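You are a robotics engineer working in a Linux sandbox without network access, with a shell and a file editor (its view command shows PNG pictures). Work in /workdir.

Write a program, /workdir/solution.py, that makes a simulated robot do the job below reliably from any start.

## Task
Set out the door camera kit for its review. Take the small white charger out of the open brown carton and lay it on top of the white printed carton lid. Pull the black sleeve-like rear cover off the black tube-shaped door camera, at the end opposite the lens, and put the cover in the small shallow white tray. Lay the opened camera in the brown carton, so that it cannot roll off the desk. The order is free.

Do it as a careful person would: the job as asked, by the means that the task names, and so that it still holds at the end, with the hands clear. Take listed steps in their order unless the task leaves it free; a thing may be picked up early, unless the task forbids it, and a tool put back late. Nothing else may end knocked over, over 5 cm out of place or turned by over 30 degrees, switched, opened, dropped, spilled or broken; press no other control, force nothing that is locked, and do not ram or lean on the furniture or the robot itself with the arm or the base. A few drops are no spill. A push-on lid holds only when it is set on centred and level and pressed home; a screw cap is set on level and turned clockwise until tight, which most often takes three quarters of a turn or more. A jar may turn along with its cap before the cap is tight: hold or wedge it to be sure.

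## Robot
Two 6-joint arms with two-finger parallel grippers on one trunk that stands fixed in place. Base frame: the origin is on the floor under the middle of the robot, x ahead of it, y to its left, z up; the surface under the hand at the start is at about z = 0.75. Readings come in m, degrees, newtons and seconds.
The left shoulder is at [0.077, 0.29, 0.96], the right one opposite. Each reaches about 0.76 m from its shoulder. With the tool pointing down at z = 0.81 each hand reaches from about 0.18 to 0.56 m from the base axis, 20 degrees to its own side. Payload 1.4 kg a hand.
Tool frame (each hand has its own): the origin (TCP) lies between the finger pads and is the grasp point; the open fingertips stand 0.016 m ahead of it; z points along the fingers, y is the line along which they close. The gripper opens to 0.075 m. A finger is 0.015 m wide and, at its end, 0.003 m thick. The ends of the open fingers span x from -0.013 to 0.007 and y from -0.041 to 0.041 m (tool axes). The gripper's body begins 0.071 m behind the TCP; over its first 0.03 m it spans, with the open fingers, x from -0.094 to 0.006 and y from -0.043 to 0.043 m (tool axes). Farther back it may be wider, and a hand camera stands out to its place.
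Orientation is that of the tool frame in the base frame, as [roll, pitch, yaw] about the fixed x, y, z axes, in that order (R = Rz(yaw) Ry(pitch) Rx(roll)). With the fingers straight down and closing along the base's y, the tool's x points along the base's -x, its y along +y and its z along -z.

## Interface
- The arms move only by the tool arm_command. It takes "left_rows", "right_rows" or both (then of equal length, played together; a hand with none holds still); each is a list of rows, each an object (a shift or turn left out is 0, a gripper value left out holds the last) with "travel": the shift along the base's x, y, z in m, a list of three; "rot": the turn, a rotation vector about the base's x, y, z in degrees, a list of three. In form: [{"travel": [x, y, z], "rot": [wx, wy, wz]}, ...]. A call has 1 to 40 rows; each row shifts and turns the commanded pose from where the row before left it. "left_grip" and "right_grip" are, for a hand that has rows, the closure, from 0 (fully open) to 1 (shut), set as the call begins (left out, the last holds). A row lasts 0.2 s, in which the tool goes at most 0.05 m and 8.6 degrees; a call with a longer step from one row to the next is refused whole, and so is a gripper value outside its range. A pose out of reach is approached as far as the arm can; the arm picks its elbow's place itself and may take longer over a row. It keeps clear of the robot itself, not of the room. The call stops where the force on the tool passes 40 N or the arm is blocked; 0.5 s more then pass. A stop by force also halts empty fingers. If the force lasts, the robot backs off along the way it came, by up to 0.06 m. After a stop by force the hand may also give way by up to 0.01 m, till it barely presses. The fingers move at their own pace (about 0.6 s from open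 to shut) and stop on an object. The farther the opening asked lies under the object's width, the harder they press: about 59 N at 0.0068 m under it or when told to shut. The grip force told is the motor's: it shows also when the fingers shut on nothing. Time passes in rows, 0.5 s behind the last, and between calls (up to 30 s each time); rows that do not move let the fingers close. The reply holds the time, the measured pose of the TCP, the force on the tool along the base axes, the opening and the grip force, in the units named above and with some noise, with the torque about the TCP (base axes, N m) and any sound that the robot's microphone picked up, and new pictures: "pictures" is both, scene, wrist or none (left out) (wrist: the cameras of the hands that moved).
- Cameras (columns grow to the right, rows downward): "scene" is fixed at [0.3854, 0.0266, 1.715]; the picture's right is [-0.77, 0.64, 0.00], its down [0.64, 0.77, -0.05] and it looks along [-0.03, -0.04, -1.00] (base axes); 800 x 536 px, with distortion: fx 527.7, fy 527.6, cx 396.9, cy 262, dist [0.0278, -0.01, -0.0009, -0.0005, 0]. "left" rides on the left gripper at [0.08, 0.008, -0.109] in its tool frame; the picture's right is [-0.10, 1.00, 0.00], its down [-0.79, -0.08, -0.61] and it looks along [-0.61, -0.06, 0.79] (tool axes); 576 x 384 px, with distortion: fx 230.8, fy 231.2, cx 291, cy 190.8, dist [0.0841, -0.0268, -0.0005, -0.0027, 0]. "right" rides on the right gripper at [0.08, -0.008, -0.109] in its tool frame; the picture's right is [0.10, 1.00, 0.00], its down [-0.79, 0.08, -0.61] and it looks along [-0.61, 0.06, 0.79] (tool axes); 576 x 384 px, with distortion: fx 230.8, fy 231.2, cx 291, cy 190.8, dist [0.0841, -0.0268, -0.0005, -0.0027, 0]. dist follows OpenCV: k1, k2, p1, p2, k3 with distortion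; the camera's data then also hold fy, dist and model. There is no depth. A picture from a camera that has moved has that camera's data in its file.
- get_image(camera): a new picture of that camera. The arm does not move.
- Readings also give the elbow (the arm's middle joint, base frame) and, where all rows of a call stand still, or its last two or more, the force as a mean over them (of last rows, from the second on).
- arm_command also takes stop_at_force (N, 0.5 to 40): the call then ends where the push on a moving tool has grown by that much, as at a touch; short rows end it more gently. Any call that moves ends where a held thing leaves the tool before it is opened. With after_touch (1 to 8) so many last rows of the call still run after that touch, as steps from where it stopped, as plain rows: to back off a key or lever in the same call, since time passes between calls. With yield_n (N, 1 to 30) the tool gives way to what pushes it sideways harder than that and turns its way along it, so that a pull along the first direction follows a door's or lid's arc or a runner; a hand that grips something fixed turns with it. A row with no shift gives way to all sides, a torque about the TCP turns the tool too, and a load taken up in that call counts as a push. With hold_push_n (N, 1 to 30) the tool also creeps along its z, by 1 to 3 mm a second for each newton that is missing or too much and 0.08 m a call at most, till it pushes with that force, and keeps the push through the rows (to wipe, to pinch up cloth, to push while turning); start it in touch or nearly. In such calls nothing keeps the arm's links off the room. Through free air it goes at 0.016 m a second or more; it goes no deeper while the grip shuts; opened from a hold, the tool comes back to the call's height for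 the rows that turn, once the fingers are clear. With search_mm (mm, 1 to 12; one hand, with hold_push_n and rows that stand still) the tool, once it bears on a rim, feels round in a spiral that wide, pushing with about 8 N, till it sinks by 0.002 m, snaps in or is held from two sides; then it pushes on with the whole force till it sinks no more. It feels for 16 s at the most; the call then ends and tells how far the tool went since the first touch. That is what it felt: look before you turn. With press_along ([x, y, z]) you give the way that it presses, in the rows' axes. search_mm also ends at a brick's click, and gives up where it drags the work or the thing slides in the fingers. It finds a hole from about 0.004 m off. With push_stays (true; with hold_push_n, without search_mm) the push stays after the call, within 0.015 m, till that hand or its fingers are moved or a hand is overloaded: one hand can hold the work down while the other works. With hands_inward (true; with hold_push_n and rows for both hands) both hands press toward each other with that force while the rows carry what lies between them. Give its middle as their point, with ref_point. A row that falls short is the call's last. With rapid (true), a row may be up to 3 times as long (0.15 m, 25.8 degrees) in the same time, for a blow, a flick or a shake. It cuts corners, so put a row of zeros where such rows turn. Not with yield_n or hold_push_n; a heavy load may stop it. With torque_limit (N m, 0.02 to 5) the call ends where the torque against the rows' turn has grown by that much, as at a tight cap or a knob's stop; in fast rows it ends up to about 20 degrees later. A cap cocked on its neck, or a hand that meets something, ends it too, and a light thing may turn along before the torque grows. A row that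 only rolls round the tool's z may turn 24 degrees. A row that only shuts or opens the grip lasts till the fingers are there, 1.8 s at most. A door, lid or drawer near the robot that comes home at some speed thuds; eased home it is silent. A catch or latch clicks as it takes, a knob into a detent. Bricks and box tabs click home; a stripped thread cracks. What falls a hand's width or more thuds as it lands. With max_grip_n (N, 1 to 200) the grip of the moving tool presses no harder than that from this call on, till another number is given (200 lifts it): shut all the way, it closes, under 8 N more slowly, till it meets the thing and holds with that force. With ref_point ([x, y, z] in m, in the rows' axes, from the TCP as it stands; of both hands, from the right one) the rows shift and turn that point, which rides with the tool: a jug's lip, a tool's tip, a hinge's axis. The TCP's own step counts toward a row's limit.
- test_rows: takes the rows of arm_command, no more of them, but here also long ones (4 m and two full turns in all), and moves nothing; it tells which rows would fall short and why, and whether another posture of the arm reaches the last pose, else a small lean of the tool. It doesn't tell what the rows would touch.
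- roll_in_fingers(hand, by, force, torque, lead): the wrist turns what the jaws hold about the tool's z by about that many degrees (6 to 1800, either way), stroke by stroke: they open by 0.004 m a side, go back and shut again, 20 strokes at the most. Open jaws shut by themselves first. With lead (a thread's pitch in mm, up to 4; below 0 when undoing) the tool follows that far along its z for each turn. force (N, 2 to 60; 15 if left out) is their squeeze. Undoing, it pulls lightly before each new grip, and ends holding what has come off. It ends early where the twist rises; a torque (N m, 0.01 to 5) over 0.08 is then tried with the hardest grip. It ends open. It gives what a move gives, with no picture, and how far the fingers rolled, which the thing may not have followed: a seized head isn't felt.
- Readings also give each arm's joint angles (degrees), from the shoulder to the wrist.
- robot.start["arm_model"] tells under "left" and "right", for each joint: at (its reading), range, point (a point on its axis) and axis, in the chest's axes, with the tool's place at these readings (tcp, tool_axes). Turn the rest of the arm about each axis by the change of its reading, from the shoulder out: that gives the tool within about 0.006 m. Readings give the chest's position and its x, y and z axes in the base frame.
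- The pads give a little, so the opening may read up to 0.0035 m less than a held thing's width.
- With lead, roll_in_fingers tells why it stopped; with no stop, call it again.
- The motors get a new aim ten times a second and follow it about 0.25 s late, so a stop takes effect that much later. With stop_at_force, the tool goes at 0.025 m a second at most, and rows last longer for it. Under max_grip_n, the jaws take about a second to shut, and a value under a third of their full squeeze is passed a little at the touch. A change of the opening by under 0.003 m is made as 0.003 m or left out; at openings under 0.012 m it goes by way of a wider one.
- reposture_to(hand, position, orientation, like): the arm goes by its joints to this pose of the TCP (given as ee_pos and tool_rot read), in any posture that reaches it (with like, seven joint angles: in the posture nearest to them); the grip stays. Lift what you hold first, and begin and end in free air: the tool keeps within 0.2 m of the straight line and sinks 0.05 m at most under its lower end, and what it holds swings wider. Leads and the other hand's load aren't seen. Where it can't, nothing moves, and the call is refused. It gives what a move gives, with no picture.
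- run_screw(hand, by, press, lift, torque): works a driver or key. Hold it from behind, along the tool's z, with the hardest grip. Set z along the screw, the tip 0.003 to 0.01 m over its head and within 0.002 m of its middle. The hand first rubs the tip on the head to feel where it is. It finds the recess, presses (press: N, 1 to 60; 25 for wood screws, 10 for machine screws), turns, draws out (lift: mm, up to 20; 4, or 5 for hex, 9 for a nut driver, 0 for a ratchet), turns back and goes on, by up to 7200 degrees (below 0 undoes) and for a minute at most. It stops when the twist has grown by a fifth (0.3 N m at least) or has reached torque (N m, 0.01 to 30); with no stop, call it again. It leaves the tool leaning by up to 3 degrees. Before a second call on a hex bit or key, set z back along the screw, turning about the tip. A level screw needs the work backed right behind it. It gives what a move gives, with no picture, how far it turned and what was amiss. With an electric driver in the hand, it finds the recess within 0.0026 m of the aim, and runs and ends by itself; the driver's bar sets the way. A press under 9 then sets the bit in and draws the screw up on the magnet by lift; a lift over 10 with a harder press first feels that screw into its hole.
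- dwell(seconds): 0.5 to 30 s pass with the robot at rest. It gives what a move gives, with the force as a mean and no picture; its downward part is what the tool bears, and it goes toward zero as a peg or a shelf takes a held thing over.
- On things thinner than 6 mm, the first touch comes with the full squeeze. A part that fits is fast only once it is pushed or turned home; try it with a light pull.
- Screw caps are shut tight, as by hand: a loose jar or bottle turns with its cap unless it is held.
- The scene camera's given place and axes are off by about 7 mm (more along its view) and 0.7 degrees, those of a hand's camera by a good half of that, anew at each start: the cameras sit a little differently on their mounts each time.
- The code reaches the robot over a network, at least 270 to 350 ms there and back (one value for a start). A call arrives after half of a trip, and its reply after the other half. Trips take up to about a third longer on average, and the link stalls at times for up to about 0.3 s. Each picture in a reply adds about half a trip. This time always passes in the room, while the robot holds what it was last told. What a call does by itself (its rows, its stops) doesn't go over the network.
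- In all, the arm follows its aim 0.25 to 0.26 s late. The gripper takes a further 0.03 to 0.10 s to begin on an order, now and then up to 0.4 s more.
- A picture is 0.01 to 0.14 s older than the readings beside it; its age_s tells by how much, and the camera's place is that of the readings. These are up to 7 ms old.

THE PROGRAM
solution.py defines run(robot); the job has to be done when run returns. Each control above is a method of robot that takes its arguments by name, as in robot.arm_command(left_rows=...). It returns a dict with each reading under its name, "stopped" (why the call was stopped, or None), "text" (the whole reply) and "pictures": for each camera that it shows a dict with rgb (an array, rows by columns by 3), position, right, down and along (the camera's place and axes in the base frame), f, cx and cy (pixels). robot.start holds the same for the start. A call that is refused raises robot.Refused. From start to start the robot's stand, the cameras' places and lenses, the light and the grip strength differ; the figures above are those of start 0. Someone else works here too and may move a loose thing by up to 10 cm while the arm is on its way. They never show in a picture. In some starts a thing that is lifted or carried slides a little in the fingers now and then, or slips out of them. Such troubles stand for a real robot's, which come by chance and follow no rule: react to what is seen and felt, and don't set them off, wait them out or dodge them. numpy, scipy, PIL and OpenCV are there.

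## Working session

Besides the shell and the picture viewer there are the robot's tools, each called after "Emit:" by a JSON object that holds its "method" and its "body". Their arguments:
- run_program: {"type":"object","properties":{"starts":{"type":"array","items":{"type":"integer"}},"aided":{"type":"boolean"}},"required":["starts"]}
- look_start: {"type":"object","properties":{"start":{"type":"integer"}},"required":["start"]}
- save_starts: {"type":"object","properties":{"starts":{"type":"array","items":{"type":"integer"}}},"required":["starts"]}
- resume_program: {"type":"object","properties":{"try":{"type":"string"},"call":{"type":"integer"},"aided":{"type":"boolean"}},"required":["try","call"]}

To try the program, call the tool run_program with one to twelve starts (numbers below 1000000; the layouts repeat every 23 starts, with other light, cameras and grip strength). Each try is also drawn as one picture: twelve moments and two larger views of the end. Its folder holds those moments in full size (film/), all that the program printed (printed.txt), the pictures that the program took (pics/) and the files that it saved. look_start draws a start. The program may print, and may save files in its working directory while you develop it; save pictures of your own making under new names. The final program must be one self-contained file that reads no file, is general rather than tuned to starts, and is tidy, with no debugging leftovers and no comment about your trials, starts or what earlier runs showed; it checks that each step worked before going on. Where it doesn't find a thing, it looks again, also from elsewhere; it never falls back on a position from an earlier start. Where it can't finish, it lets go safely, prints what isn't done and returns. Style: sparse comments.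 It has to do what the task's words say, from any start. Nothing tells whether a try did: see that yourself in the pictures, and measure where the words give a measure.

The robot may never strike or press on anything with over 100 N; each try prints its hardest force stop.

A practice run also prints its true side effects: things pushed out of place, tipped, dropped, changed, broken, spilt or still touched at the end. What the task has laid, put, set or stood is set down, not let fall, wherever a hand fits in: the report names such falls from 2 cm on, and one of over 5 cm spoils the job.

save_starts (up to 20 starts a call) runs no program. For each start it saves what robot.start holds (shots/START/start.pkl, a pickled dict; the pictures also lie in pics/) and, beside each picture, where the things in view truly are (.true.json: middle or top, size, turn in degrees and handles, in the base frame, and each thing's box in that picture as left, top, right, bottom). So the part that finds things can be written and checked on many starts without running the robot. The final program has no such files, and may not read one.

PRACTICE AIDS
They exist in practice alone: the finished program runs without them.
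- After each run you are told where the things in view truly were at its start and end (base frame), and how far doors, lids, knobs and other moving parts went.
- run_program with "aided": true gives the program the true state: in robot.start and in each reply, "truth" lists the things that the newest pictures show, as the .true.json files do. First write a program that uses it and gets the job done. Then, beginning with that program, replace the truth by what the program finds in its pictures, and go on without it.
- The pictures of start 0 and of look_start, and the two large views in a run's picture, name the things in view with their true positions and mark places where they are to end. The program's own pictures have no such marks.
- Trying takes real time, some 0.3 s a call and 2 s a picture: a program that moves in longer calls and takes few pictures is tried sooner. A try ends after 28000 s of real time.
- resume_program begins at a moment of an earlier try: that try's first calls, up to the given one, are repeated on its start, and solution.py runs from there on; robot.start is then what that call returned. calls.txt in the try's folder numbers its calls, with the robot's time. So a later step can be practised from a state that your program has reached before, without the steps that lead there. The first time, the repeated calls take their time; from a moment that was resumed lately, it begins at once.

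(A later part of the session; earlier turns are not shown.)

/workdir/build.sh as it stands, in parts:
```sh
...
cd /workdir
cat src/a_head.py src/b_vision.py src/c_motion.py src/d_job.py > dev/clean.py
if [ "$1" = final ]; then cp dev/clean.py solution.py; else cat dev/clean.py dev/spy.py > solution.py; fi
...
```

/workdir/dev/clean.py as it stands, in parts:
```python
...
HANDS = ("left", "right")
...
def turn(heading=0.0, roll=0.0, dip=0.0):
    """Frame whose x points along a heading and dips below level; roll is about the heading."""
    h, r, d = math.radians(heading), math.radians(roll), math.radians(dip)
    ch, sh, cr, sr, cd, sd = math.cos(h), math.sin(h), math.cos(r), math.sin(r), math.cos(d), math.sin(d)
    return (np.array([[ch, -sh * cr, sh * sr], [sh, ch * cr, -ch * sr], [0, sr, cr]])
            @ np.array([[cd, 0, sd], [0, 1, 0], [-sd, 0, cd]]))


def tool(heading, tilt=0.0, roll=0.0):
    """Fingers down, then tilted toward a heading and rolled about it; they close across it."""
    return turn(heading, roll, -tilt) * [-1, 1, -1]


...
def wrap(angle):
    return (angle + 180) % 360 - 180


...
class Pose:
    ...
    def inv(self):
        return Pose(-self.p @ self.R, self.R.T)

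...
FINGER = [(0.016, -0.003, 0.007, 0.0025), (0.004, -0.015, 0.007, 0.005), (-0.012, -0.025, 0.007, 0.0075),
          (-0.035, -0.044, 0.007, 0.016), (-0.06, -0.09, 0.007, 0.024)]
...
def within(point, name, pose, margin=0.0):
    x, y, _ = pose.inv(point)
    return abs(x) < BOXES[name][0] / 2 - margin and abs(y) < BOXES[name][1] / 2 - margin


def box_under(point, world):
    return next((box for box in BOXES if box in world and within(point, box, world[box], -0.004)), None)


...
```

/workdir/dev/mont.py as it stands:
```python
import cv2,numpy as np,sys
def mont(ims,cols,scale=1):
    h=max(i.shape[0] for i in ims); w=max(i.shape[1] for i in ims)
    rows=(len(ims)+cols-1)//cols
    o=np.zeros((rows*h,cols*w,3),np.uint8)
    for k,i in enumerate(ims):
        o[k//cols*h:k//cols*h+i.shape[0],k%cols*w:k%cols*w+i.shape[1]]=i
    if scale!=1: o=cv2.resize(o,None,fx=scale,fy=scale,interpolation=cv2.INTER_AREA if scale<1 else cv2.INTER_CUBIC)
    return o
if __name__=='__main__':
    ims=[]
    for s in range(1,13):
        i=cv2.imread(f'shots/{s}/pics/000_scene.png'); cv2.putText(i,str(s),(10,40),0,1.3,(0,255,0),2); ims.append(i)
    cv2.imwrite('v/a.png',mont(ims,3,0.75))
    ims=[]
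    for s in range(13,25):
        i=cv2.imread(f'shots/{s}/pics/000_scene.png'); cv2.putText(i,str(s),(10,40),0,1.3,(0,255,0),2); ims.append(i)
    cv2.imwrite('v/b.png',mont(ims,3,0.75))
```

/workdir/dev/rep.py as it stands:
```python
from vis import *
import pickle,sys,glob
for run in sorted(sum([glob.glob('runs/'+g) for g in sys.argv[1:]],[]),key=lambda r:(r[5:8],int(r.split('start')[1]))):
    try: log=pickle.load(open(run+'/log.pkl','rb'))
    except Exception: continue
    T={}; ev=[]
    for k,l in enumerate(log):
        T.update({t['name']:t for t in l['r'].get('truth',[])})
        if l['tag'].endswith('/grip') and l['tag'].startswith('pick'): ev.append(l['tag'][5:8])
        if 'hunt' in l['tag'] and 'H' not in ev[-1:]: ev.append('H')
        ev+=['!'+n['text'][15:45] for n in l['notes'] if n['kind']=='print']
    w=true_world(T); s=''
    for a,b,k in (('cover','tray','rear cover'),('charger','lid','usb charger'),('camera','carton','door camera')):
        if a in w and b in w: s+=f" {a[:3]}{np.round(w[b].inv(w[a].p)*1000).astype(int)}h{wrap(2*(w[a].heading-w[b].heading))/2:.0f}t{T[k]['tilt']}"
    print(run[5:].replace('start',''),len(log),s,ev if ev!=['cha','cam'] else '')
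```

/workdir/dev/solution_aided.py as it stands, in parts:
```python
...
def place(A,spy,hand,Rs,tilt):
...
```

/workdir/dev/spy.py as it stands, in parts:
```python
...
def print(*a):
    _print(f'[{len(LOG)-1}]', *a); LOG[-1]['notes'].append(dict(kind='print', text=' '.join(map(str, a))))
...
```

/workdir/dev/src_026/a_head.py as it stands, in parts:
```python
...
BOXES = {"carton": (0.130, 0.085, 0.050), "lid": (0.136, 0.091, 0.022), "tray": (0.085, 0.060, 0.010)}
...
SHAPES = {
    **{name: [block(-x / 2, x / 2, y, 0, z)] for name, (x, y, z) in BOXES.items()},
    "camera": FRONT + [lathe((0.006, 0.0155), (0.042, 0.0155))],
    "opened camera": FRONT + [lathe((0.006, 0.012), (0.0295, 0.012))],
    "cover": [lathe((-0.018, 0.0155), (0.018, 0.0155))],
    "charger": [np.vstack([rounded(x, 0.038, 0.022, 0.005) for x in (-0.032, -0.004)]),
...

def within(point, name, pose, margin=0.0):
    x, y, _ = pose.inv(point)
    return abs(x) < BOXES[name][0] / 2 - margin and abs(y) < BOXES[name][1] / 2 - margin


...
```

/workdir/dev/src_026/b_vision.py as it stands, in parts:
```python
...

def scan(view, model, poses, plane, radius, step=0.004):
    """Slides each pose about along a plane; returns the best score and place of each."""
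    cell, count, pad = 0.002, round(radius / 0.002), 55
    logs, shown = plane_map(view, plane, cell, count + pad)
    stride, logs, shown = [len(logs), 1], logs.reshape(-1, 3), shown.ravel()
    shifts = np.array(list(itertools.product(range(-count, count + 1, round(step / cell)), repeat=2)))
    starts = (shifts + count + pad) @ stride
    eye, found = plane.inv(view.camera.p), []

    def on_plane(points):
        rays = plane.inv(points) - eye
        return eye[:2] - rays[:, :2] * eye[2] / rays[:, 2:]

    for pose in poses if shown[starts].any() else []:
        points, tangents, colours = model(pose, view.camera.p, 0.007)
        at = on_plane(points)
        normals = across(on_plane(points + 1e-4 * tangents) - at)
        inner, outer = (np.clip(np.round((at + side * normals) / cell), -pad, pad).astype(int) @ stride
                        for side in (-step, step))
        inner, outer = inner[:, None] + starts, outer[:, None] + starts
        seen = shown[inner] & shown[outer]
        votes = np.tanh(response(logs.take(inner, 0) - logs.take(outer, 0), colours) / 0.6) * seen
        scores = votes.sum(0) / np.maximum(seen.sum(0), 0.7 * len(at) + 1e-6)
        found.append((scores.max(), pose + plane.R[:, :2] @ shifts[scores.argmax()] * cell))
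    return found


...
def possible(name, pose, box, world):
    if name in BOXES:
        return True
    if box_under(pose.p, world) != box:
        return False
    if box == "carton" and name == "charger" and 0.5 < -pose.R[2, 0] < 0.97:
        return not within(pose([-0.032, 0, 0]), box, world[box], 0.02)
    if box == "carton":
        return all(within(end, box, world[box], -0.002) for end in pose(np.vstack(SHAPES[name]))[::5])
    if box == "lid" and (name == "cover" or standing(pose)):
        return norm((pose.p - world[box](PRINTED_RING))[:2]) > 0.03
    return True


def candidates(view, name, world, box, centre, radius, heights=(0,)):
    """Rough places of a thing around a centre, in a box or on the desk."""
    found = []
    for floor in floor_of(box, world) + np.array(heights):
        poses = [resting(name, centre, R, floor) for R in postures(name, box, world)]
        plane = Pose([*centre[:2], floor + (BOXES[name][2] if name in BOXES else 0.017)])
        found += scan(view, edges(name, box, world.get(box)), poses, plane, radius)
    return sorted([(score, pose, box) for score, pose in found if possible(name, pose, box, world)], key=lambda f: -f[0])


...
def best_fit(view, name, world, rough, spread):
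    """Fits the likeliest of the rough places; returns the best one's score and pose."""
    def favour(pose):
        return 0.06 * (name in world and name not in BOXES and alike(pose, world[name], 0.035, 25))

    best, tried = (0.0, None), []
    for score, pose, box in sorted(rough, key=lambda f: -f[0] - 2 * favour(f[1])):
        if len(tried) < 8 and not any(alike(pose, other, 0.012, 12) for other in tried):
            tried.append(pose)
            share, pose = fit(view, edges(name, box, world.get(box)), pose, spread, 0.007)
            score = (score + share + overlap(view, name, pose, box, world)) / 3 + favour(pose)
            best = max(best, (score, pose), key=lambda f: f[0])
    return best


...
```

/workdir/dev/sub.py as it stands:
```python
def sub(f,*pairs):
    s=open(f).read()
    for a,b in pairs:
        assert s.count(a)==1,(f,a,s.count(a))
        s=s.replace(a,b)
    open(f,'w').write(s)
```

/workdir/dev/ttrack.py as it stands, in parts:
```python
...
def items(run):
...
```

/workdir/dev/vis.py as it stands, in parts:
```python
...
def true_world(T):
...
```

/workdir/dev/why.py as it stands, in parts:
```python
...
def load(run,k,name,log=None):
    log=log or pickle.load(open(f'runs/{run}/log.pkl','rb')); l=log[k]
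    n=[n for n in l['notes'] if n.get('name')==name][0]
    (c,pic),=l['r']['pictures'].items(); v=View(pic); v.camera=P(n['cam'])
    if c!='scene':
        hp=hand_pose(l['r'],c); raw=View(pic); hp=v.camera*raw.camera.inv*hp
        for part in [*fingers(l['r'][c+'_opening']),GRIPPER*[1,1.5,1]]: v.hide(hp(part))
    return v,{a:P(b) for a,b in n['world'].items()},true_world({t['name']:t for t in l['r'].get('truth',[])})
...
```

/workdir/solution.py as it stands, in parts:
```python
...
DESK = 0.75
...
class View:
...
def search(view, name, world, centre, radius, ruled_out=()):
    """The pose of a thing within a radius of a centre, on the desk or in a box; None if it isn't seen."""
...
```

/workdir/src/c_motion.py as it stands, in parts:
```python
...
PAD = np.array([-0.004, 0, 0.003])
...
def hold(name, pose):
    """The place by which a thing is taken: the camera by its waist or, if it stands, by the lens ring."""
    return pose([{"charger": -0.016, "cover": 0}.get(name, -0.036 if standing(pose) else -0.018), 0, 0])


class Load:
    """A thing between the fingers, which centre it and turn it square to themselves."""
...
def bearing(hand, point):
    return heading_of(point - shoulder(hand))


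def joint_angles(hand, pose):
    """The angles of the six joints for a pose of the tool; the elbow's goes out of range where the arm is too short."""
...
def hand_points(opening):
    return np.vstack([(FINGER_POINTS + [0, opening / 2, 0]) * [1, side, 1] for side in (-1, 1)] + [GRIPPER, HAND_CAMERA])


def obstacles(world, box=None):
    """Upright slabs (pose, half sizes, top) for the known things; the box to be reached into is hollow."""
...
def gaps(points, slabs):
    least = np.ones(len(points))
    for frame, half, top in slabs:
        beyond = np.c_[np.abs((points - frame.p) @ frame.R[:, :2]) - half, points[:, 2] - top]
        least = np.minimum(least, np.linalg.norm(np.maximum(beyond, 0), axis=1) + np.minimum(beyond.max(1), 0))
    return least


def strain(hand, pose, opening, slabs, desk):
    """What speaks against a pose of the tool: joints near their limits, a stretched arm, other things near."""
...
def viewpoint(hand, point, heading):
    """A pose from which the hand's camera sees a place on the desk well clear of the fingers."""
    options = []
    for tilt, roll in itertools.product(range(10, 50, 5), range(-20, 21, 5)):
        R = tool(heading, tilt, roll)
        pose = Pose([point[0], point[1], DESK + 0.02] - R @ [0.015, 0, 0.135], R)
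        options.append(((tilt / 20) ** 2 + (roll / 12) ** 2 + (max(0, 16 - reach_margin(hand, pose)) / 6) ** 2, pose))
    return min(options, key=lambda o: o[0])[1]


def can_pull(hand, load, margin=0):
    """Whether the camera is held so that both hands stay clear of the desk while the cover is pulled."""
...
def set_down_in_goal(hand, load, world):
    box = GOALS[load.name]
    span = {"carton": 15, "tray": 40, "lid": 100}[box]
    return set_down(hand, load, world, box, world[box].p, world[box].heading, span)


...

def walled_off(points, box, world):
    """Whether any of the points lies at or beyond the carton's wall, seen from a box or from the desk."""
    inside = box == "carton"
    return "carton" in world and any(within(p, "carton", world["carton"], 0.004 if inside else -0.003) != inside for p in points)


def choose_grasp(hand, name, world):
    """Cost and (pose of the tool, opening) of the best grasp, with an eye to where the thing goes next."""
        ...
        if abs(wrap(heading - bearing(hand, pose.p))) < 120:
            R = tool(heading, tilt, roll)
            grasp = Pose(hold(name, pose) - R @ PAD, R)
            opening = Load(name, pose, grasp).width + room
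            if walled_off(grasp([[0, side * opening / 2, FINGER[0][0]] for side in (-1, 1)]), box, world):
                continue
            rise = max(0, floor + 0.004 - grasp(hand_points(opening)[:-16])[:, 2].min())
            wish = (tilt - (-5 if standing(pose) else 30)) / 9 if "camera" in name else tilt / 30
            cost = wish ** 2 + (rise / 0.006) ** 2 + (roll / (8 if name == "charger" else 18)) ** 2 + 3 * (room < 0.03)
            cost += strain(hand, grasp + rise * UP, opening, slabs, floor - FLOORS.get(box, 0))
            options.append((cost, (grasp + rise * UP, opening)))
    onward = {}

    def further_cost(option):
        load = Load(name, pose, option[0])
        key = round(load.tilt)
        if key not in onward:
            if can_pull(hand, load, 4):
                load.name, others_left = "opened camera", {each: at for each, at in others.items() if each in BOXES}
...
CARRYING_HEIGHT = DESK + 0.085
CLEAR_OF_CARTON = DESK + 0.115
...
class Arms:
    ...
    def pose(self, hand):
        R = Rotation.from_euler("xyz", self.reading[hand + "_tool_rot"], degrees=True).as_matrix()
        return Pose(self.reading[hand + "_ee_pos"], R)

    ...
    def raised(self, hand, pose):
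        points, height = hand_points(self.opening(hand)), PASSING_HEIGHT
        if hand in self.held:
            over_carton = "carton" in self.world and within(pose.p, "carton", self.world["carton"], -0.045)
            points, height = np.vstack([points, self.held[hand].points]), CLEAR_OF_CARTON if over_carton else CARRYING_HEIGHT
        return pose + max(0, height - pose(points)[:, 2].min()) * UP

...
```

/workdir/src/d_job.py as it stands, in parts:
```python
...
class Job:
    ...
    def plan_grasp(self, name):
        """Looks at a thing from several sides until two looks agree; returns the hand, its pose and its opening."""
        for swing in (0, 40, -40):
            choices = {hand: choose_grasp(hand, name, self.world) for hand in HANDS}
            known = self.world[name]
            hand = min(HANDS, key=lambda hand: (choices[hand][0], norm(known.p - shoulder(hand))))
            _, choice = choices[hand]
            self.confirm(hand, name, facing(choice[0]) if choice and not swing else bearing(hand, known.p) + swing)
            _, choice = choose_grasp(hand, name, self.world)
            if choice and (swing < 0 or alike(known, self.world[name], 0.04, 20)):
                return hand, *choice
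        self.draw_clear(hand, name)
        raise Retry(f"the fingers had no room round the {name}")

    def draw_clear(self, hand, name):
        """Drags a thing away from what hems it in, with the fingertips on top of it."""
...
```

View /workdir/v/a.png

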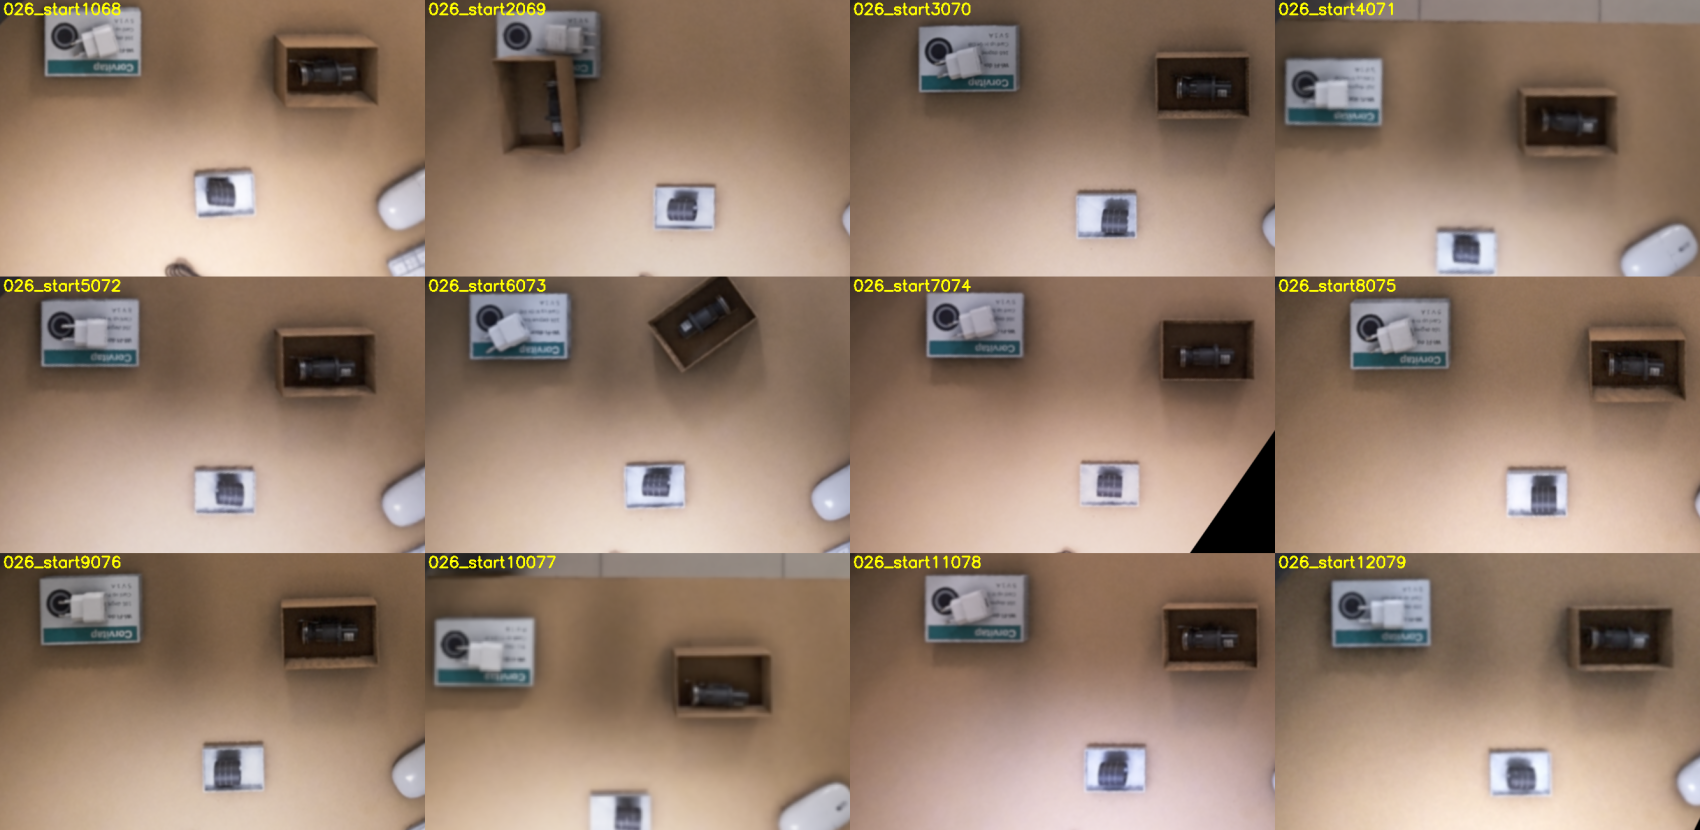

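```bash
cd /workdir && export OMP_NUM_THREADS=1 && cat dev/vis.py | head -60 && cat dev/pl.py && cat dev/dropper.py
```

```text
import os,cv2,numpy as np
G={}
for f in ('a_head','b_vision','c_motion'): exec(compile(open(f'src/{f}.py').read(),f,'exec'),G)
globals().update({k:v for k,v in G.items() if not k.startswith('__')})
def draw(view,items,half=None,size=480,label='',gamma=.6,centre=None):
    """items: list of (model,pose,colour)"""
    im=(255*(np.clip(view.pixels[:,:,2::-1]-8,0,255)/255.)**gamma)
    im=(im*(0.7+0.3*view.pixels[:,:,3:])).astype(np.uint8)
    P=[view.project(m(p,view.camera.p,0.003)[0]) for m,p,_ in items]
    allp=np.vstack(P); c=(allp.min(0)+allp.max(0))/2 if centre is None else np.array(centre); h=half or np.ptp(allp,axis=0).max()*0.62+6
    s=size/(2*h); M=np.array([[s,0,size/2-s*c[0]],[0,s,size/2-s*c[1]]])
    o=cv2.warpAffine(im,M,(size,size),flags=cv2.INTER_CUBIC)
    for q,(_,_,col) in zip(P,items):
        for u in q@M[:,:2].T+M[:,2]:
            if np.abs(u).max()<5000: cv2.circle(o,(int(u[0]*16),int(u[1]*16)),20,col,-1,cv2.LINE_AA,4)
    cv2.putText(o,label,(4,16),0,0.5,(0,0,0),3); cv2.putText(o,label,(4,16),0,0.5,(0,255,255),1)
    return o
def hand_pose(r,h): return Pose(r[h+'_ee_pos'],Rotation.from_euler('xyz',r[h+'_tool_rot'],degrees=True).as_matrix())
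def true_world(T):
    w={}
    for n,k in (('carton','camera carton'),('lid','carton lid'),('tray','parts tray')):
        if k in T: w[n]=Pose(T[k]['centre'][:2]+[DESK],turn(T[k]['yaw']+180))
    if 'door camera' in T and 'fisheye lens' in T:
        c=np.array(T['door camera']['centre']); d=c-np.array(T['fisheye lens']['centre'])
        w['camera']=w['opened camera']=Pose(c,turn(heading_of(d),0,-math.degrees(math.asin(d[2]/norm(d)))))
    if 'usb charger' in T:
        t=T['usb charger']; w['charger']=Pose(t['centre'],turn(t['yaw']+90,0,90-t['tilt']))
    if 'rear cover' in T:
        t=T['rear cover']; w['cover']=Pose(t['centre'],turn(t['yaw']+90,0,90-t['tilt']))
    return w
"""pl.py GLOB: placements and scores summary"""
from vis import *
import sys,glob,pickle
for run in sorted(glob.glob('runs/'+sys.argv[1]),key=lambda r:(r[5:8],int(r.split('start')[1]))):
    log=pickle.load(open(run+'/log.pkl','rb')); T={}; s=run[9:]; sc={}
    for k,l in enumerate(log):
        r=l['r']; now={t['name']:t for t in r.get('truth',[])}; T.update(now); w=true_world(T) if T else {}
        if 'lay/release' in l['tag']:
            h='left' if 'left_grip' in l['kw'] else 'right'; rel=hand_pose(r,h); n=l['tag'].split('/')[0].split(':')[1]; pend=n
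            lag=(r[h+'_ee_pos'][2]-l['aim'][h][0][2])*1000; steps=sum('lay/settle' in x['tag'] for x in log[max(0,k-7):k])
        if 'confirm/inspect' in l['tag'] and l['tag'].endswith('view') and l['tag'].startswith('put_down') and l['tag'].split('inspect:')[1].split('/')[0] not in BOXES and w:
            b=w[GOALS[n]]; B=Pose(b.p,turn(45))
            s+=f" |{n[:4]} tcp{np.round(B.inv(rel.p)*1000).astype(int)} lag{lag:.0f}/{steps} end{np.round(B.inv(w[n].p)*1000).astype(int) if n in w else ''}"
        for x in l['notes']:
            if x['kind'] in('fit','track'): sc.setdefault((x.get('name') or 'T'+l['tag'][:9][-4:])[:6]+('S' if 'scene' in r['pictures'] else ''),[]).append(x['score'])
    print(s.replace('  ',' ').replace('  ',' ').replace('[ ','['))
    if '-s' in sys.argv: print('     ',' '.join(f'{k}={min(v):.2f}' for k,v in sorted(sc.items())))


# ======== dev: drop a thing in or near the carton again and again
_pd = Job.put_down
STATE = dict(left=DROPS, rng=None)
def _put(self, hand, box):
    load = self.arms.held[hand]
    if STATE['rng'] is None: STATE['rng'] = np.random.default_rng(int(abs(self.arms.robot.start['right_ee_pos'][2]) * 1e7) + SEED)
    rng = STATE['rng']
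    if load.name == WHAT and STATE['left'] and 'carton' in self.world:
        STATE['left'] -= 1
        c = self.world['carton']; side = np.sign(c.inv(self.world['lid'].p)[0]); inward = np.sign(c.inv(self.world['tray'].p)[1])
        spot = c([side * rng.uniform(*XR), inward * rng.uniform(*YR), 0])
        a = self.arms
        R = a.aim[hand].R
        R = turn(wrap(bearing(hand, spot) + rng.uniform(-80, 20) - facing(a.aim[hand]))) @ R
        goal = Pose([spot[0], spot[1], DESK], R); goal = goal - (goal * load.grip).p * [1, 1, 0] + spot * [1, 1, 0]
        goal = a.raised(hand, goal)
        a.travel(hand, goal - LOWER * UP); a.held.pop(hand); a.jaws(hand, 0.07)
        self.tries[WHAT] = 0
        raise Retry('DROPPED')
    _pd(self, hand, box)
Job.put_down = _put
_i3 = Job.__init__
def _i4(self, robot):
    _i3(self, robot)
    for n in SKIP: self.tries[n] = 99
Job.__init__ = _i4
_run4 = run
```

```bash
cd /workdir && export OMP_NUM_THREADS=1 && cat > dev/tgrasp.py <<'E'
from vis import *
import pickle,sys,glob,time
def P(t): return None if t is None else Pose(*t)
for run in sorted(sum([glob.glob('runs/'+g) for g in sys.argv[1:]],[])):
    log=pickle.load(open(run+'/log.pkl','rb'))
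    k=next(k for k,l in enumerate(log) if 'follow' in l['tag'])
    ns=[n for l in log[:k] for n in l['notes'] if 'world' in n]
    w={a:P(b) for a,b in ns[-1]['world'].items()}; w['charger']=P(ns[-1]['pose'])
    s=run[5:]+' '+str(np.round(w['carton'].p*1000))+str(np.round(w['carton'].inv(w['charger'].p)*1000))+f" dip{math.degrees(math.asin(-w['charger'].R[2,0])):.0f}"
    for h in HANDS:
        t=time.time(); c,o=choose_grasp(h,'charger',w)
        if not o: s+=f' | {h} none'; continue
        g,op=o; sl=obstacles({a:b for a,b in w.items() if a!='charger'},'carton')
        L=Load('charger',w['charger'],g)
        hd,roll,dip=Rotation.from_matrix(g.R*[-1,1,-1]).as_euler('ZXY',degrees=True)
        s+=f" | {h} c{c:.1f} h{hd:.0f} t{-dip:.0f} r{roll:.0f} op{op*1000:.0f} pad{np.round(w['charger'].inv(g(PAD))*1000)} tip{np.round(w['charger'].inv(g([.002,0,.016]))*1000)} clr{gaps(g(hand_points(op)),sl).min()*1000:.1f} {time.time()-t:.1f}s"
    print(s)
E
python3 dev/tgrasp.py '025_*'
```

```text
025_start60 [547. 178. 746.][-0. 18. 31.] dip63 | left c1.4 h-43 t5 r0 op68 pad[-16.  -0.   0.] tip[ -6.  -0. -10.] clr3.5 0.4s | right none
025_start61 [583. 205. 749.][ 1. 16. 29.] dip59 | left c2.2 h-44 t15 r0 op68 pad[-16.   0.   0.] tip[-5. -0. -9.] clr2.6 0.3s | right none
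025_start62 [552. 168. 749.][-0. 17. 29.] dip61 | left c1.5 h-47 t5 r0 op68 pad[-16.   0.   0.] tip[ -7.  -0. -11.] clr4.6 0.4s | right none
025_start63 [586. 210. 747.][ 1. 16. 28.] dip59 | left c2.1 h-43 t10 r6 op68 pad[-16.  -0.   0.] tip[ -6.   1. -10.] clr4.0 0.3s | right none
025_start64 [551. 170. 748.][-0. 16. 30.] dip59 | left c1.3 h-43 t5 r0 op68 pad[-16.   0.   0.] tip[ -7.   0. -11.] clr4.6 0.4s | right none
025_start65 [589. 205. 750.][-1. 16. 29.] dip59 | left c2.0 h-47 t15 r-0 op68 pad[-16.   0.  -0.] tip[-5.  0. -9.] clr2.9 0.4s | right none
025_start66 [581. 208. 746.][ 1. 16. 29.] dip60 | left c1.8 h-47 t10 r0 op68 pad[-16.   0.   0.] tip[ -6.   0. -10.] clr3.6 0.4s | right none
025_start67 [587. 203. 754.][ 1. 16. 29.] dip59 | left c2.2 h-43 t15 r0 op68 pad[-16.   0.   0.] tip[-5. -0. -9.] clr2.4 0.3s | right none
```

```bash
cd /workdir && export OMP_NUM_THREADS=1 && cp -r src dev/src_028 && cat > /tmp/e.py <<'E'
from sub import sub
sub('src/c_motion.py',
('''def walled_off(points, box, world):
    """Whether any of the points lies at or beyond the carton's wall, seen from a box or from the desk."""
    inside = box == "carton"
    return "carton" in world and any(within(p, "carton", world["carton"], 0.004 if inside else -0.003) != inside for p in points)
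''','''def over_carton(points, world, margin):
    return "carton" in world and any(within(point, "carton", world["carton"], -margin) for point in points)
'''),
('''    options = []
    for heading, tilt, roll, room in itertools.product(headings, range(-10, 71, 5), (0, -6, 6, -13, 13, -22, 22), (0.03, 0.018)):
        if abs(wrap(heading - bearing(hand, pose.p))) < 120:
            R = tool(heading, tilt, roll)
            grasp = Pose(hold(name, pose) - R @ PAD, R)
            opening = Load(name, pose, grasp).width + room
            if walled_off(grasp([[0, side * opening / 2, FINGER[0][0]] for side in (-1, 1)]), box, world):
                continue
''','''    slides = (0, -0.005, 0.005) if name == "charger" else (0,)
    options = []
    for heading, tilt, roll, room, slide in itertools.product(headings, range(-10, 71, 5), (0, -6, 6, -13, 13, -22, 22), (0.03, 0.018), slides):
        if abs(wrap(heading - bearing(hand, pose.p))) < 120:
            R = tool(heading, tilt, roll)
            grasp = Pose(hold(name, pose) + slide * pose.R[:, 0] - R @ PAD, R)
            opening = Load(name, pose, grasp).width + room
            if box != "carton" and over_carton(grasp([[0, side * opening / 2, FINGER[0][0]] for side in (-1, 1)]), world, 0.003):
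                continue
'''),
('''+ 3 * (room < 0.03)
''','''+ 3 * (room < 0.03)
            cost += (slide / 0.007) ** 2
'''),
('''{"charger": -0.016, "cover": 0}''','''{"charger": -0.014, "cover": 0}'''),
('''            over_carton = "carton" in self.world and within(pose.p, "carton", self.world["carton"], -0.045)
            points, height = np.vstack([points, self.held[hand].points]), CLEAR_OF_CARTON if over_carton else CARRYING_HEIGHT
''','''            points = np.vstack([points, self.held[hand].points])
            height = CLEAR_OF_CARTON if over_carton([pose.p], self.world, 0.045) else CARRYING_HEIGHT
'''))
sub('src/d_job.py',
('''        self.draw_clear(hand, name)
        raise''','''        if box_under(self.world[name].p, self.world) is None:
            self.draw_clear(hand, name)
        raise'''))
E
PYTHONPATH=dev python3 /tmp/e.py && python3 dev/tgrasp.py '025_*'
```

```text
025_start60 [547. 178. 746.][-0. 18. 31.] dip63 | left c1.3 h-43 t5 r0 op68 pad[-14.  -0.   0.] tip[ -4.  -0. -10.] clr4.4 0.8s | right none
025_start61 [583. 205. 749.][ 1. 16. 29.] dip59 | left c1.9 h-44 t15 r0 op68 pad[-14.   0.   0.] tip[-3. -0. -9.] clr3.6 0.7s | right none
025_start62 [552. 168. 749.][-0. 17. 29.] dip61 | left c1.5 h-47 t5 r0 op68 pad[-14.   0.   0.] tip[ -5.  -0. -11.] clr5.0 0.8s | right none
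025_start63 [586. 210. 747.][ 1. 16. 28.] dip59 | left c1.9 h-43 t15 r0 op68 pad[-14.  -0.   0.] tip[-3. -0. -9.] clr3.6 0.7s | right none
025_start64 [551. 170. 748.][-0. 16. 30.] dip59 | left c1.4 h-43 t5 r0 op68 pad[-14.   0.   0.] tip[ -5.   0. -11.] clr5.2 0.8s | right none
025_start65 [589. 205. 750.][-1. 16. 29.] dip59 | left c1.8 h-47 t15 r-0 op68 pad[-14.   0.  -0.] tip[-3.  0. -9.] clr3.9 0.7s | right none
025_start66 [581. 208. 746.][ 1. 16. 29.] dip60 | left c1.8 h-47 t10 r0 op68 pad[-14.  -0.   0.] tip[ -4.   0. -10.] clr4.3 0.8s | right none
025_start67 [587. 203. 754.][ 1. 16. 29.] dip59 | left c2.0 h-43 t15 r0 op68 pad[-14.   0.   0.] tip[-3. -0. -9.] clr3.5 0.7s | right none
```

```bash
cd /workdir && export OMP_NUM_THREADS=1 && cat > /tmp/e.py <<'E'
from sub import sub
sub('src/c_motion.py',
('''    slides = (0, -0.005, 0.005) if name == "charger" else (0,)
    options = []
    for heading, tilt, roll, room, slide in itertools.product(headings, range(-10, 71, 5), (0, -6, 6, -13, 13, -22, 22), (0.03, 0.018), slides):
''','''    rolls, slides, options = (0, -6, 6, -13, 13, -22, 22), (0, -0.004, 0.004) if name == "charger" else (0,), []
    for heading, tilt, roll, slide, room in itertools.product(headings, range(-10, 71, 5), rolls, slides, (0.03, 0.018)):
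'''),
('''hold(name, pose) + slide * pose.R[:, 0] - R @ PAD''','''hold(name, pose) + slide * turn(heading)[:, 0] - R @ PAD'''),
('''            cost += (slide / 0.007) ** 2
            cost += strain(''','''            cost += (slide / 0.012) ** 2 + strain('''))
E
PYTHONPATH=dev python3 /tmp/e.py && python3 dev/tgrasp.py '025_*' '024_*'; python3 dev/when.py 025_66 | head; cat dev/when.py
```

```text
024_start47 [552. 166. 750.][-0. 16. 29.] dip58 | left c1.1 h-46 t10 r0 op68 pad[-12.   0.   3.] tip[-2.  0. -7.] clr8.5 0.7s | right none
024_start53 [587. 205. 754.][ 0. 16. 29.] dip59 | left c1.2 h-38 t15 r0 op68 pad[-12.  -0.   3.] tip[-1.  0. -6.] clr7.4 0.4s | right none
024_start54 [556. 171. 749.][-1. 17. 30.] dip60 | left c1.1 h-48 t10 r0 op68 pad[-12.   0.   3.] tip[-2. -0. -7.] clr7.9 0.5s | right none
024_start55 [587. 206. 751.][-0. 17. 29.] dip59 | left c1.2 h-45 t15 r0 op68 pad[-12.   0.   3.] tip[-1.  0. -6.] clr7.1 0.4s | right none
024_start56 [551. 168. 750.][ 1. 17. 30.] dip59 | left c13.6 h-47 t10 r0 op68 pad[-12.   0.   3.] tip[-2. -0. -7.] clr7.7 12.4s | right none
024_start57 [578. 199. 762.][ 5. 12. 21.] dip59 | left c1.2 h-46 t15 r0 op68 pad[-12.  -0.   3.] tip[-1.  0. -6.] clr9.3 0.4s | right none
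024_start58 [550. 167. 752.][ 0. 17. 28.] dip61 | left c1.1 h-42 t10 r0 op68 pad[-12.   0.   3.] tip[-2.  0. -6.] clr8.1 0.5s | right none
024_start59 [587. 206. 748.][-0. 16. 29.] dip59 | left c1.3 h-45 t15 r0 op68 pad[-12.   0.   3.] tip[-1. -0. -6.] clr7.3 0.7s | right none
025_start60 [547. 178. 746.][-0. 18. 31.] dip63 | left c1.0 h-43 t5 r0 op68 pad[-12.   0.   4.] tip[-2. -0. -7.] clr8.3 0.9s | right none
025_start61 [583. 205. 749.][ 1. 16. 29.] dip59 | left c1.2 h-44 t15 r0 op68 pad[-12.  -0.   3.] tip[-1. -0. -6.] clr7.6 0.4s | right none
025_start62 [552. 168. 749.][-0. 17. 29.] dip61 | left c1.1 h-47 t10 r0 op68 pad[-12.   0.   3.] tip[-2. -0. -6.] clr8.1 0.5s | right none
025_start63 [586. 210. 747.][ 1. 16. 28.] dip59 | left c1.2 h-43 t15 r0 op68 pad[-12.  -0.   3.] tip[-1. -0. -6.] clr7.6 0.4s | right none
025_start64 [551. 170. 748.][-0. 16. 30.] dip59 | left c1.0 h-43 t10 r0 op68 pad[-12.   0.   3.] tip[-2.  0. -7.] clr8.2 0.5s | right none
025_start65 [589. 205. 750.][-1. 16. 29.] dip59 | left c1.2 h-47 t15 r-0 op68 pad[-12.  -0.   3.] tip[-1.  0. -6.] clr7.9 0.6s | right none
025_start66 [581. 208. 746.][ 1. 16. 29.] dip60 | left c1.3 h-47 t15 r0 op68 pad[-12.   0.   3.] tip[-1.  0. -6.] clr7.6 0.5s | right none
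025_start67 [587. 203. 754.][ 1. 16. 29.] dip59 | left c1.2 h-43 t15 r0 op68 pad[-12.   0.   3.] tip[-1. -0. -6.] clr7.5 0.4s | right none
025_66 camera carton 12 -> 13 put_down:charger/line_up/confirm/inspect:lid/travel [-6.  3.  0.]
025_66 camera carton 59 -> 60 put_down:opened camera/inspect:opened camera/travel [-3.  1.  0.]
025_66 parts tray 70 -> 71 put_down:cover/lay/settle [3. 1. 0.]
import pickle,sys,numpy as np
for run in sys.argv[1:]:
    log=pickle.load(open(f'runs/{run[:3]}_start{run[4:]}/log.pkl','rb')); last={}
    for k,l in enumerate(log):
        for t in l['r'].get('truth',[]):
            if t['name'] in('camera carton','carton lid','parts tray'):
                p=np.array(t['centre'])
                if t['name'] in last and np.linalg.norm(p-last[t['name']][1])>0.0025: print(run,t['name'],last[t['name']][0],'->',k,l['tag'],np.round((p-last[t['name']][1])*1000))
                last[t['name']]=(k,p)
```

```bash
cd /workdir && export OMP_NUM_THREADS=1 && python3 - <<'E'
import sys; sys.path.insert(0,'dev')
from vis import *
import pickle
def P(t): return None if t is None else Pose(*t)
for r in ('024_start56','024_start58'):
    log=pickle.load(open(f'runs/{r}/log.pkl','rb'))
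    k=next(k for k,l in enumerate(log) if 'follow' in l['tag'])
    ns=[n for l in log[:k] for n in l['notes'] if 'world' in n]
    w={a:P(b) for a,b in ns[-1]['world'].items()}
    print({a:(np.round(p.p*1000).tolist(),round(p.heading)) for a,p in w.items()})
    T={}
    for l in log[:k]: T.update({t['name']:t for t in l['r'].get('truth',[])})
    print({a:(np.round(p.p*1000).tolist(),round(p.heading)) for a,p in true_world(T).items()})
E
python3 dev/rep.py '024_*'; cat runs/024_start56/printed.txt | head
```

```text
{'carton': ([551.0, 168.0, 750.0], 44), 'lid': ([293.0, -20.0, 760.0], 45), 'tray': ([590.0, -50.0, 758.0], 45), 'charger': ([540.0, 179.0, 778.0], -46), 'camera': ([473.0, 67.0, 767.0], 42)}
{'carton': ([551.0, 171.0, 750.0], 45), 'lid': ([290.0, -35.0, 750.0], 45), 'tray': ([587.0, -64.0, 750.0], 45), 'camera': ([467.0, 52.0, 767.0], 44), 'opened camera': ([467.0, 52.0, 767.0], 44), 'charger': ([539.0, 182.0, 779.0], -45), 'cover': ([485.0, 69.0, 769.0], -139)}
{'carton': ([550.0, 167.0, 752.0], 48), 'lid': ([275.0, -39.0, 750.0], 45), 'tray': ([574.0, -66.0, 750.0], 45), 'charger': ([540.0, 177.0, 783.0], -42), 'camera': ([454.0, 51.0, 767.0], 42)}
{'carton': ([551.0, 171.0, 750.0], 45), 'lid': ([290.0, -35.0, 750.0], 45), 'tray': ([587.0, -64.0, 750.0], 45), 'camera': ([467.0, 52.0, 767.0], 44), 'opened camera': ([467.0, 52.0, 767.0], 44), 'charger': ([539.0, 182.0, 779.0], -45), 'cover': ([485.0, 69.0, 769.0], -139)}
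024_47 83  cov[-4  0 17]h-1t90 cha[-9 -2 33]h-0t90 cam[13 -8 19]h1t87 
024_53 80  cov[12 -1 17]h-1t90 cha[-4  1 33]h21t90 cam[ 18 -22  19]h-5t87 
024_54 82  cov[-4  2 17]h-1t90 cha[-8 -2 33]h14t90 cam[11 -5 19]h-3t87 
024_55 78  cov[-11   1  17]h-2t90 cha[-10  -1  33]h15t90 cam[12 -8 19]h-1t87 
024_56 102  cov[-8  6 17]h-4t90 cha[-3  1 33]h-1t90 cam[12 -2 19]h1t87 ['cha', 'cam', 'cam']
024_57 80  cov[ 0  3 17]h-3t90 cha[-8 -2 33]h15t90 cam[ 8 -7 19]h-0t87 
024_58 81  cov[13 -1 17]h-2t90 cha[-9  2 33]h-0t90 cam[  9 -12  19]h-1t87 
024_59 80  cov[ -5 -13  17]h-0t90 cha[-3  0 33]h16t90 cam[15 -6 19]h-2t87 
calls 102 cpu 57
```

```bash
cd /workdir && export OMP_NUM_THREADS=1 && python3 - <<'E'
import sys; sys.path.insert(0,'dev')
from vis import *
import pickle
def P(t): return None if t is None else Pose(*t)
for r in ('024_start56','024_start58'):
    log=pickle.load(open(f'runs/{r}/log.pkl','rb'))
    k=next(k for k,l in enumerate(log) if 'follow' in l['tag'])
    ns=[n for l in log[:k] for n in l['notes'] if 'world' in n]
    w={a:P(b) for a,b in ns[-1]['world'].items()}; w['charger']=P(ns[-1]['pose'])
    c,(g,op)=choose_grasp('left','charger',w); L=Load('charger',w['charger'],g)
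    o={a:b for a,b in w.items() if a!='charger'}
    c2,p=set_down_in_goal('left',L,o)
    print(c,c2,L.tilt,np.round(Rotation.from_matrix(p.R*[-1,1,-1]).as_euler('ZXY',degrees=True)),np.round(w['lid'].R,3), np.round(joint_angles('left',p)))
    print([ (k,n['name'],round(n['score'],2),np.round(n['pose'][0]*1000).tolist()) for k,l in enumerate(log[:k]) for n in l['notes'] if n['kind']=='fit'])
E
```

```text
13.649484890733369 13.427262668511148 68.90357134898485 [-135.    0.  -44.] [[ 0.711 -0.703  0.009]
 [ 0.703  0.711  0.03 ]
 [-0.027 -0.015  1.   ]] [41. 39. 97. 48. 46. 96.]
[(2, 'carton', np.float64(0.78), [555.0, 185.0, 763.0]), (2, 'carton', np.float64(0.75), [556.0, 185.0, 759.0]), (2, 'lid', np.float64(0.96), [293.0, -21.0, 758.0]), (2, 'lid', np.float64(0.96), [293.0, -20.0, 760.0]), (2, 'tray', np.float64(0.94), [590.0, -50.0, 758.0]), (2, 'tray', np.float64(0.94), [588.0, -48.0, 764.0]), (2, 'charger', np.float64(0.96), [543.0, 196.0, 792.0]), (2, 'camera', np.float64(0.81), [473.0, 67.0, 767.0]), (4, 'carton', np.float64(0.62), [554.0, 176.0, 749.0]), (4, 'charger', np.float64(1.05), [540.0, 180.0, 780.0])]
1.1460899751276483 0.9238677529054262 70.78569344423512 [-120.    0.  -48.] [[ 0.706 -0.708 -0.   ]
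 [ 0.708  0.706  0.   ]
 [-0.    -0.     1.   ]] [ 43.  33. 114.  18.  44.  70.]
[(2, 'carton', np.float64(0.76), [537.0, 170.0, 750.0]), (2, 'carton', np.float64(0.75), [537.0, 170.0, 750.0]), (2, 'lid', np.float64(0.94), [275.0, -39.0, 750.0]), (2, 'lid', np.float64(0.94), [275.0, -39.0, 750.0]), (2, 'tray', np.float64(0.91), [574.0, -66.0, 750.0]), (2, 'tray', np.float64(0.91), [574.0, -66.0, 750.0]), (2, 'charger', np.float64(0.98), [527.0, 180.0, 780.0]), (2, 'camera', np.float64(0.83), [454.0, 51.0, 767.0]), (4, 'carton', np.float64(0.66), [559.0, 160.0, 755.0]), (4, 'carton', np.float64(0.65), [559.0, 160.0, 756.0]), (4, 'charger', np.float64(1.05), [538.0, 179.0, 780.0])]
```

```bash
cd /workdir && export OMP_NUM_THREADS=1 && python3 - <<'E'
import pickle,glob,json,numpy as np
log=pickle.load(open('runs/024_start56/log.pkl','rb')); print(log[2]['r']['pictures']['scene']['position'])
import os
print(os.listdir('runs/024_start56'))
zs=[]
for f in sorted(glob.glob('runs/02[3-8]*/pics/*scene.json')):
    zs.append(json.load(open(f))['position'])
zs=np.array(zs); print(zs.min(0),zs.max(0))
E
grep -n "from_afar" dev/src_026/b_vision.py; ls runs/024_start56/
```

```text
[0.3056 0.1064 1.707 ]
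['film', 'calls.txt', 'solution.py', 'printed.txt', 'pics', 'log.pkl', 'film.png']
[ 0.0118 -0.1051  1.6451] [0.7232 0.4051 2.0359]
351:    from_afar, wide = view.camera.p[2] > DESK + 0.5, radius > NEARBY
352:    spread, heights, least = (FAR_SPREAD, (0,), FAR_SCORE) if from_afar else (NEAR_SPREAD, (-0.012, 0, 0.012), NEAR_SCORE)
calls.txt
film
film.png
log.pkl
pics
printed.txt
solution.py
```

```bash
cd /workdir && grep -n "from_afar\|FAR_SPREAD" runs/024_start56/solution.py; diff runs/024_start56/solution.py runs/024_start58/solution.py && echo same; export OMP_NUM_THREADS=1; python3 - <<'E'
import sys; sys.path.insert(0,'dev')
from vis import *
import pickle
log=pickle.load(open('runs/024_start56/log.pkl','rb'))
for l in log[:5]: print(l['tag'],l['call'],[(c,p['position']) for c,p in l['r'].get('pictures',{}).items()],[(n['name'],np.round(n['cam'][0],3).tolist()) for n in l['notes'] if 'cam' in n][:2])
v=View(log[2]['r']['pictures']['scene']); w={}
for n in ('carton','lid','tray','charger','camera'):
    p=search(v,n,w,np.array([.5,0,DESK]),.45); w[n]=p; print(n,np.round(p.p*1000),np.round(p.R[2],3))
E
```

```text
179:FAR_SPREAD = (0.01, 0.01, 0.001, 0.01, 0.01, 8)
508:    from_afar, wide = view.pixel_size(np.r_[centre[:2], DESK]) > 0.0015, radius > NEARBY
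509:    spread, heights, least = (FAR_SPREAD, (0,), FAR_SCORE) if from_afar else (NEAR_SPREAD, (-0.012, 0, 0.012), NEAR_SCORE)
same
start start [('scene', array([0.3056, 0.1064, 1.707 ])), ('right', array([ 0.1799, -0.0917,  1.0989])), ('left', array([0.2423, 0.2361, 1.1002]))] []
survey/stand_by arm_command [] []Traceback (most recent call last):
  File "<stdin>", line 5, in <module>
KeyError: 'name'
```

```bash
cd /workdir && export OMP_NUM_THREADS=1 && time python3 dev/tpost.py '028_*' && sed -i 's/len(tried) < 8 and/len(tried) < 16 and/' src/b_vision.py && time python3 dev/tpost.py '028_*'; sed -i 's/len(tried) < 16 and/len(tried) < 8 and/' src/b_vision.py
```

```text
('hand', 'carton', 'edge') 9 / 17 min ok 0.81 028_3:51(0.78|0.75) 028_3:53(0.89|0.86) 028_3:55(0.79|0.76) 028_3:102(0.80|0.74) 028_3:104(0.90|0.86) 028_3:106(0.78|0.76) 028_3:113(0.77|0.75) 028_61:20(0.64|0.96)
('hand', 'carton', 'flat') 35 / 39 min ok 0.16 028_60:62(0.87|0.84) 028_60:199(0.90|0.88) 028_61:150(0.78|0.95) 028_61:258(0.14|0.00)
('hand', None, 'edge') 2 / 2 min ok 0.91 
('hand', None, 'flat') 6 / 6 min ok 0.87 
('scene', 'carton', 'edge') 7 / 9 min ok 0.85 028_3:49(0.78|0.74) 028_3:100(0.79|0.76)
('scene', 'carton', 'flat') 14 / 20 min ok 0.82 028_61:129(0.83|0.91) 028_61:146(0.83|0.90) 028_61:180(0.83|0.92) 028_61:207(0.76|0.87) 028_61:224(0.78|0.84) 028_61:241(0.79|0.84)
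('scene', None, 'edge') 2 / 2 min ok 0.9 
('scene', None, 'flat') 6 / 6 min ok 0.85 
('hand', 'carton', 'edge') 9 / 17 min ok 0.81 028_3:51(0.78|0.75) 028_3:53(0.89|0.86) 028_3:55(0.79|0.76) 028_3:102(0.80|0.74) 028_3:104(0.90|0.86) 028_3:106(0.78|0.76) 028_3:113(0.77|0.75) 028_61:20(0.64|0.96)
('hand', 'carton', 'flat') 36 / 39 min ok 0.16 028_60:62(0.87|0.84) 028_60:199(0.90|0.88) 028_61:258(0.14|0.00)
('hand', None, 'edge') 2 / 2 min ok 0.91 
('hand', None, 'flat') 5 / 6 min ok 0.88 028_63:101(0.88|0.88)
('scene', 'carton', 'edge') 7 / 9 min ok 0.85 028_3:49(0.78|0.74) 028_3:100(0.79|0.76)
('scene', 'carton', 'flat') 16 / 20 min ok 0.8 028_61:146(0.83|0.90) 028_61:180(0.83|0.92) 028_61:224(0.78|0.84) 028_61:241(0.79|0.84)
('scene', None, 'edge') 2 / 2 min ok 0.9 
('scene', None, 'flat') 5 / 6 min ok 0.85 028_63:60(0.87|0.86)
real	0m29.626s
user	0m57.195s
sys	0m0.470s

real	0m38.961s
user	1m11.840s
sys	0m0.319s
```

```bash
cd /workdir && export OMP_NUM_THREADS=1 && cat > /tmp/e.py <<'E'
from sub import sub
sub('src/a_head.py',
('''def within(point, name, pose, margin=0.0):
    x, y, _ = pose.inv(point)
    return abs(x) < BOXES[name][0] / 2 - margin and abs(y) < BOXES[name][1] / 2 - margin
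''','''def within(points, name, pose, margin=0.0):
    return (np.abs(pose.inv(points)[..., :2]) < np.array(BOXES[name][:2]) / 2 - margin).all(-1)
'''))
sub('src/c_motion.py',
('''any(within(point, "carton", world["carton"], -margin) for point in points)''','''within(points, "carton", world["carton"], -margin).any()'''),
('over_carton([pose.p], self','over_carton(pose.p, self'))
sub('src/b_vision.py',
('''        return all(within(end, box, world[box], -0.002) for end in pose(np.vstack(SHAPES[name]))[::5])''',
 '''        return within(pose(np.vstack(SHAPES[name])), box, world[box], -0.002).all()'''),
('''def scan(view, model, poses, plane, radius, step=0.004):
    """Slides each pose about along a plane; returns the best score and place of each."""''',
'''def scan(view, model, poses, plane, radius, step=0.004, allowed=bool):
    """Slides each pose about along a plane; returns the best score and allowed place of each."""'''),
('''        found.append((scores.max(), pose + plane.R[:, :2] @ shifts[scores.argmax()] * cell))
''','''        places = ((scores[k], pose + plane.R[:, :2] @ shifts[k] * cell) for k in np.argsort(-scores)[:12])
        found += itertools.islice((place for place in places if allowed(place[1])), 1)
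'''),
('''poses, plane, radius)
    return sorted([(score, pose, box) for score, pose in found if possible(name, pose, box, world)], key=lambda f: -f[0])''',
'''poses, plane, radius, allowed=lambda pose: possible(name, pose, box, world))
    return sorted([(score, pose, box) for score, pose in found], key=lambda f: -f[0])'''))
E
PYTHONPATH=dev python3 /tmp/e.py && time python3 dev/tpost.py '028_*'
```

```text
('hand', 'carton', 'edge') 9 / 17 min ok 0.81 028_3:51(0.78|0.75) 028_3:53(0.89|0.86) 028_3:55(0.79|0.76) 028_3:102(0.80|0.74) 028_3:104(0.90|0.86) 028_3:106(0.78|0.76) 028_3:113(0.77|0.75) 028_61:20(0.64|0.96)
('hand', 'carton', 'flat') 35 / 39 min ok 0.38 028_60:62(0.87|0.84) 028_60:199(0.90|0.88) 028_61:150(0.78|0.95) 028_61:184(0.80|0.94)
('hand', None, 'edge') 2 / 2 min ok 0.91 
('hand', None, 'flat') 6 / 6 min ok 0.87 
('scene', 'carton', 'edge') 7 / 9 min ok 0.85 028_3:49(0.78|0.74) 028_3:100(0.79|0.76)
('scene', 'carton', 'flat') 14 / 20 min ok 0.82 028_61:129(0.83|0.91) 028_61:146(0.83|0.90) 028_61:180(0.83|0.92) 028_61:207(0.76|0.87) 028_61:224(0.78|0.84) 028_61:241(0.79|0.84)
('scene', None, 'edge') 2 / 2 min ok 0.9 
('scene', None, 'flat') 6 / 6 min ok 0.85 
real	0m26.704s
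user	0m50.697s
sys	0m0.303s
```

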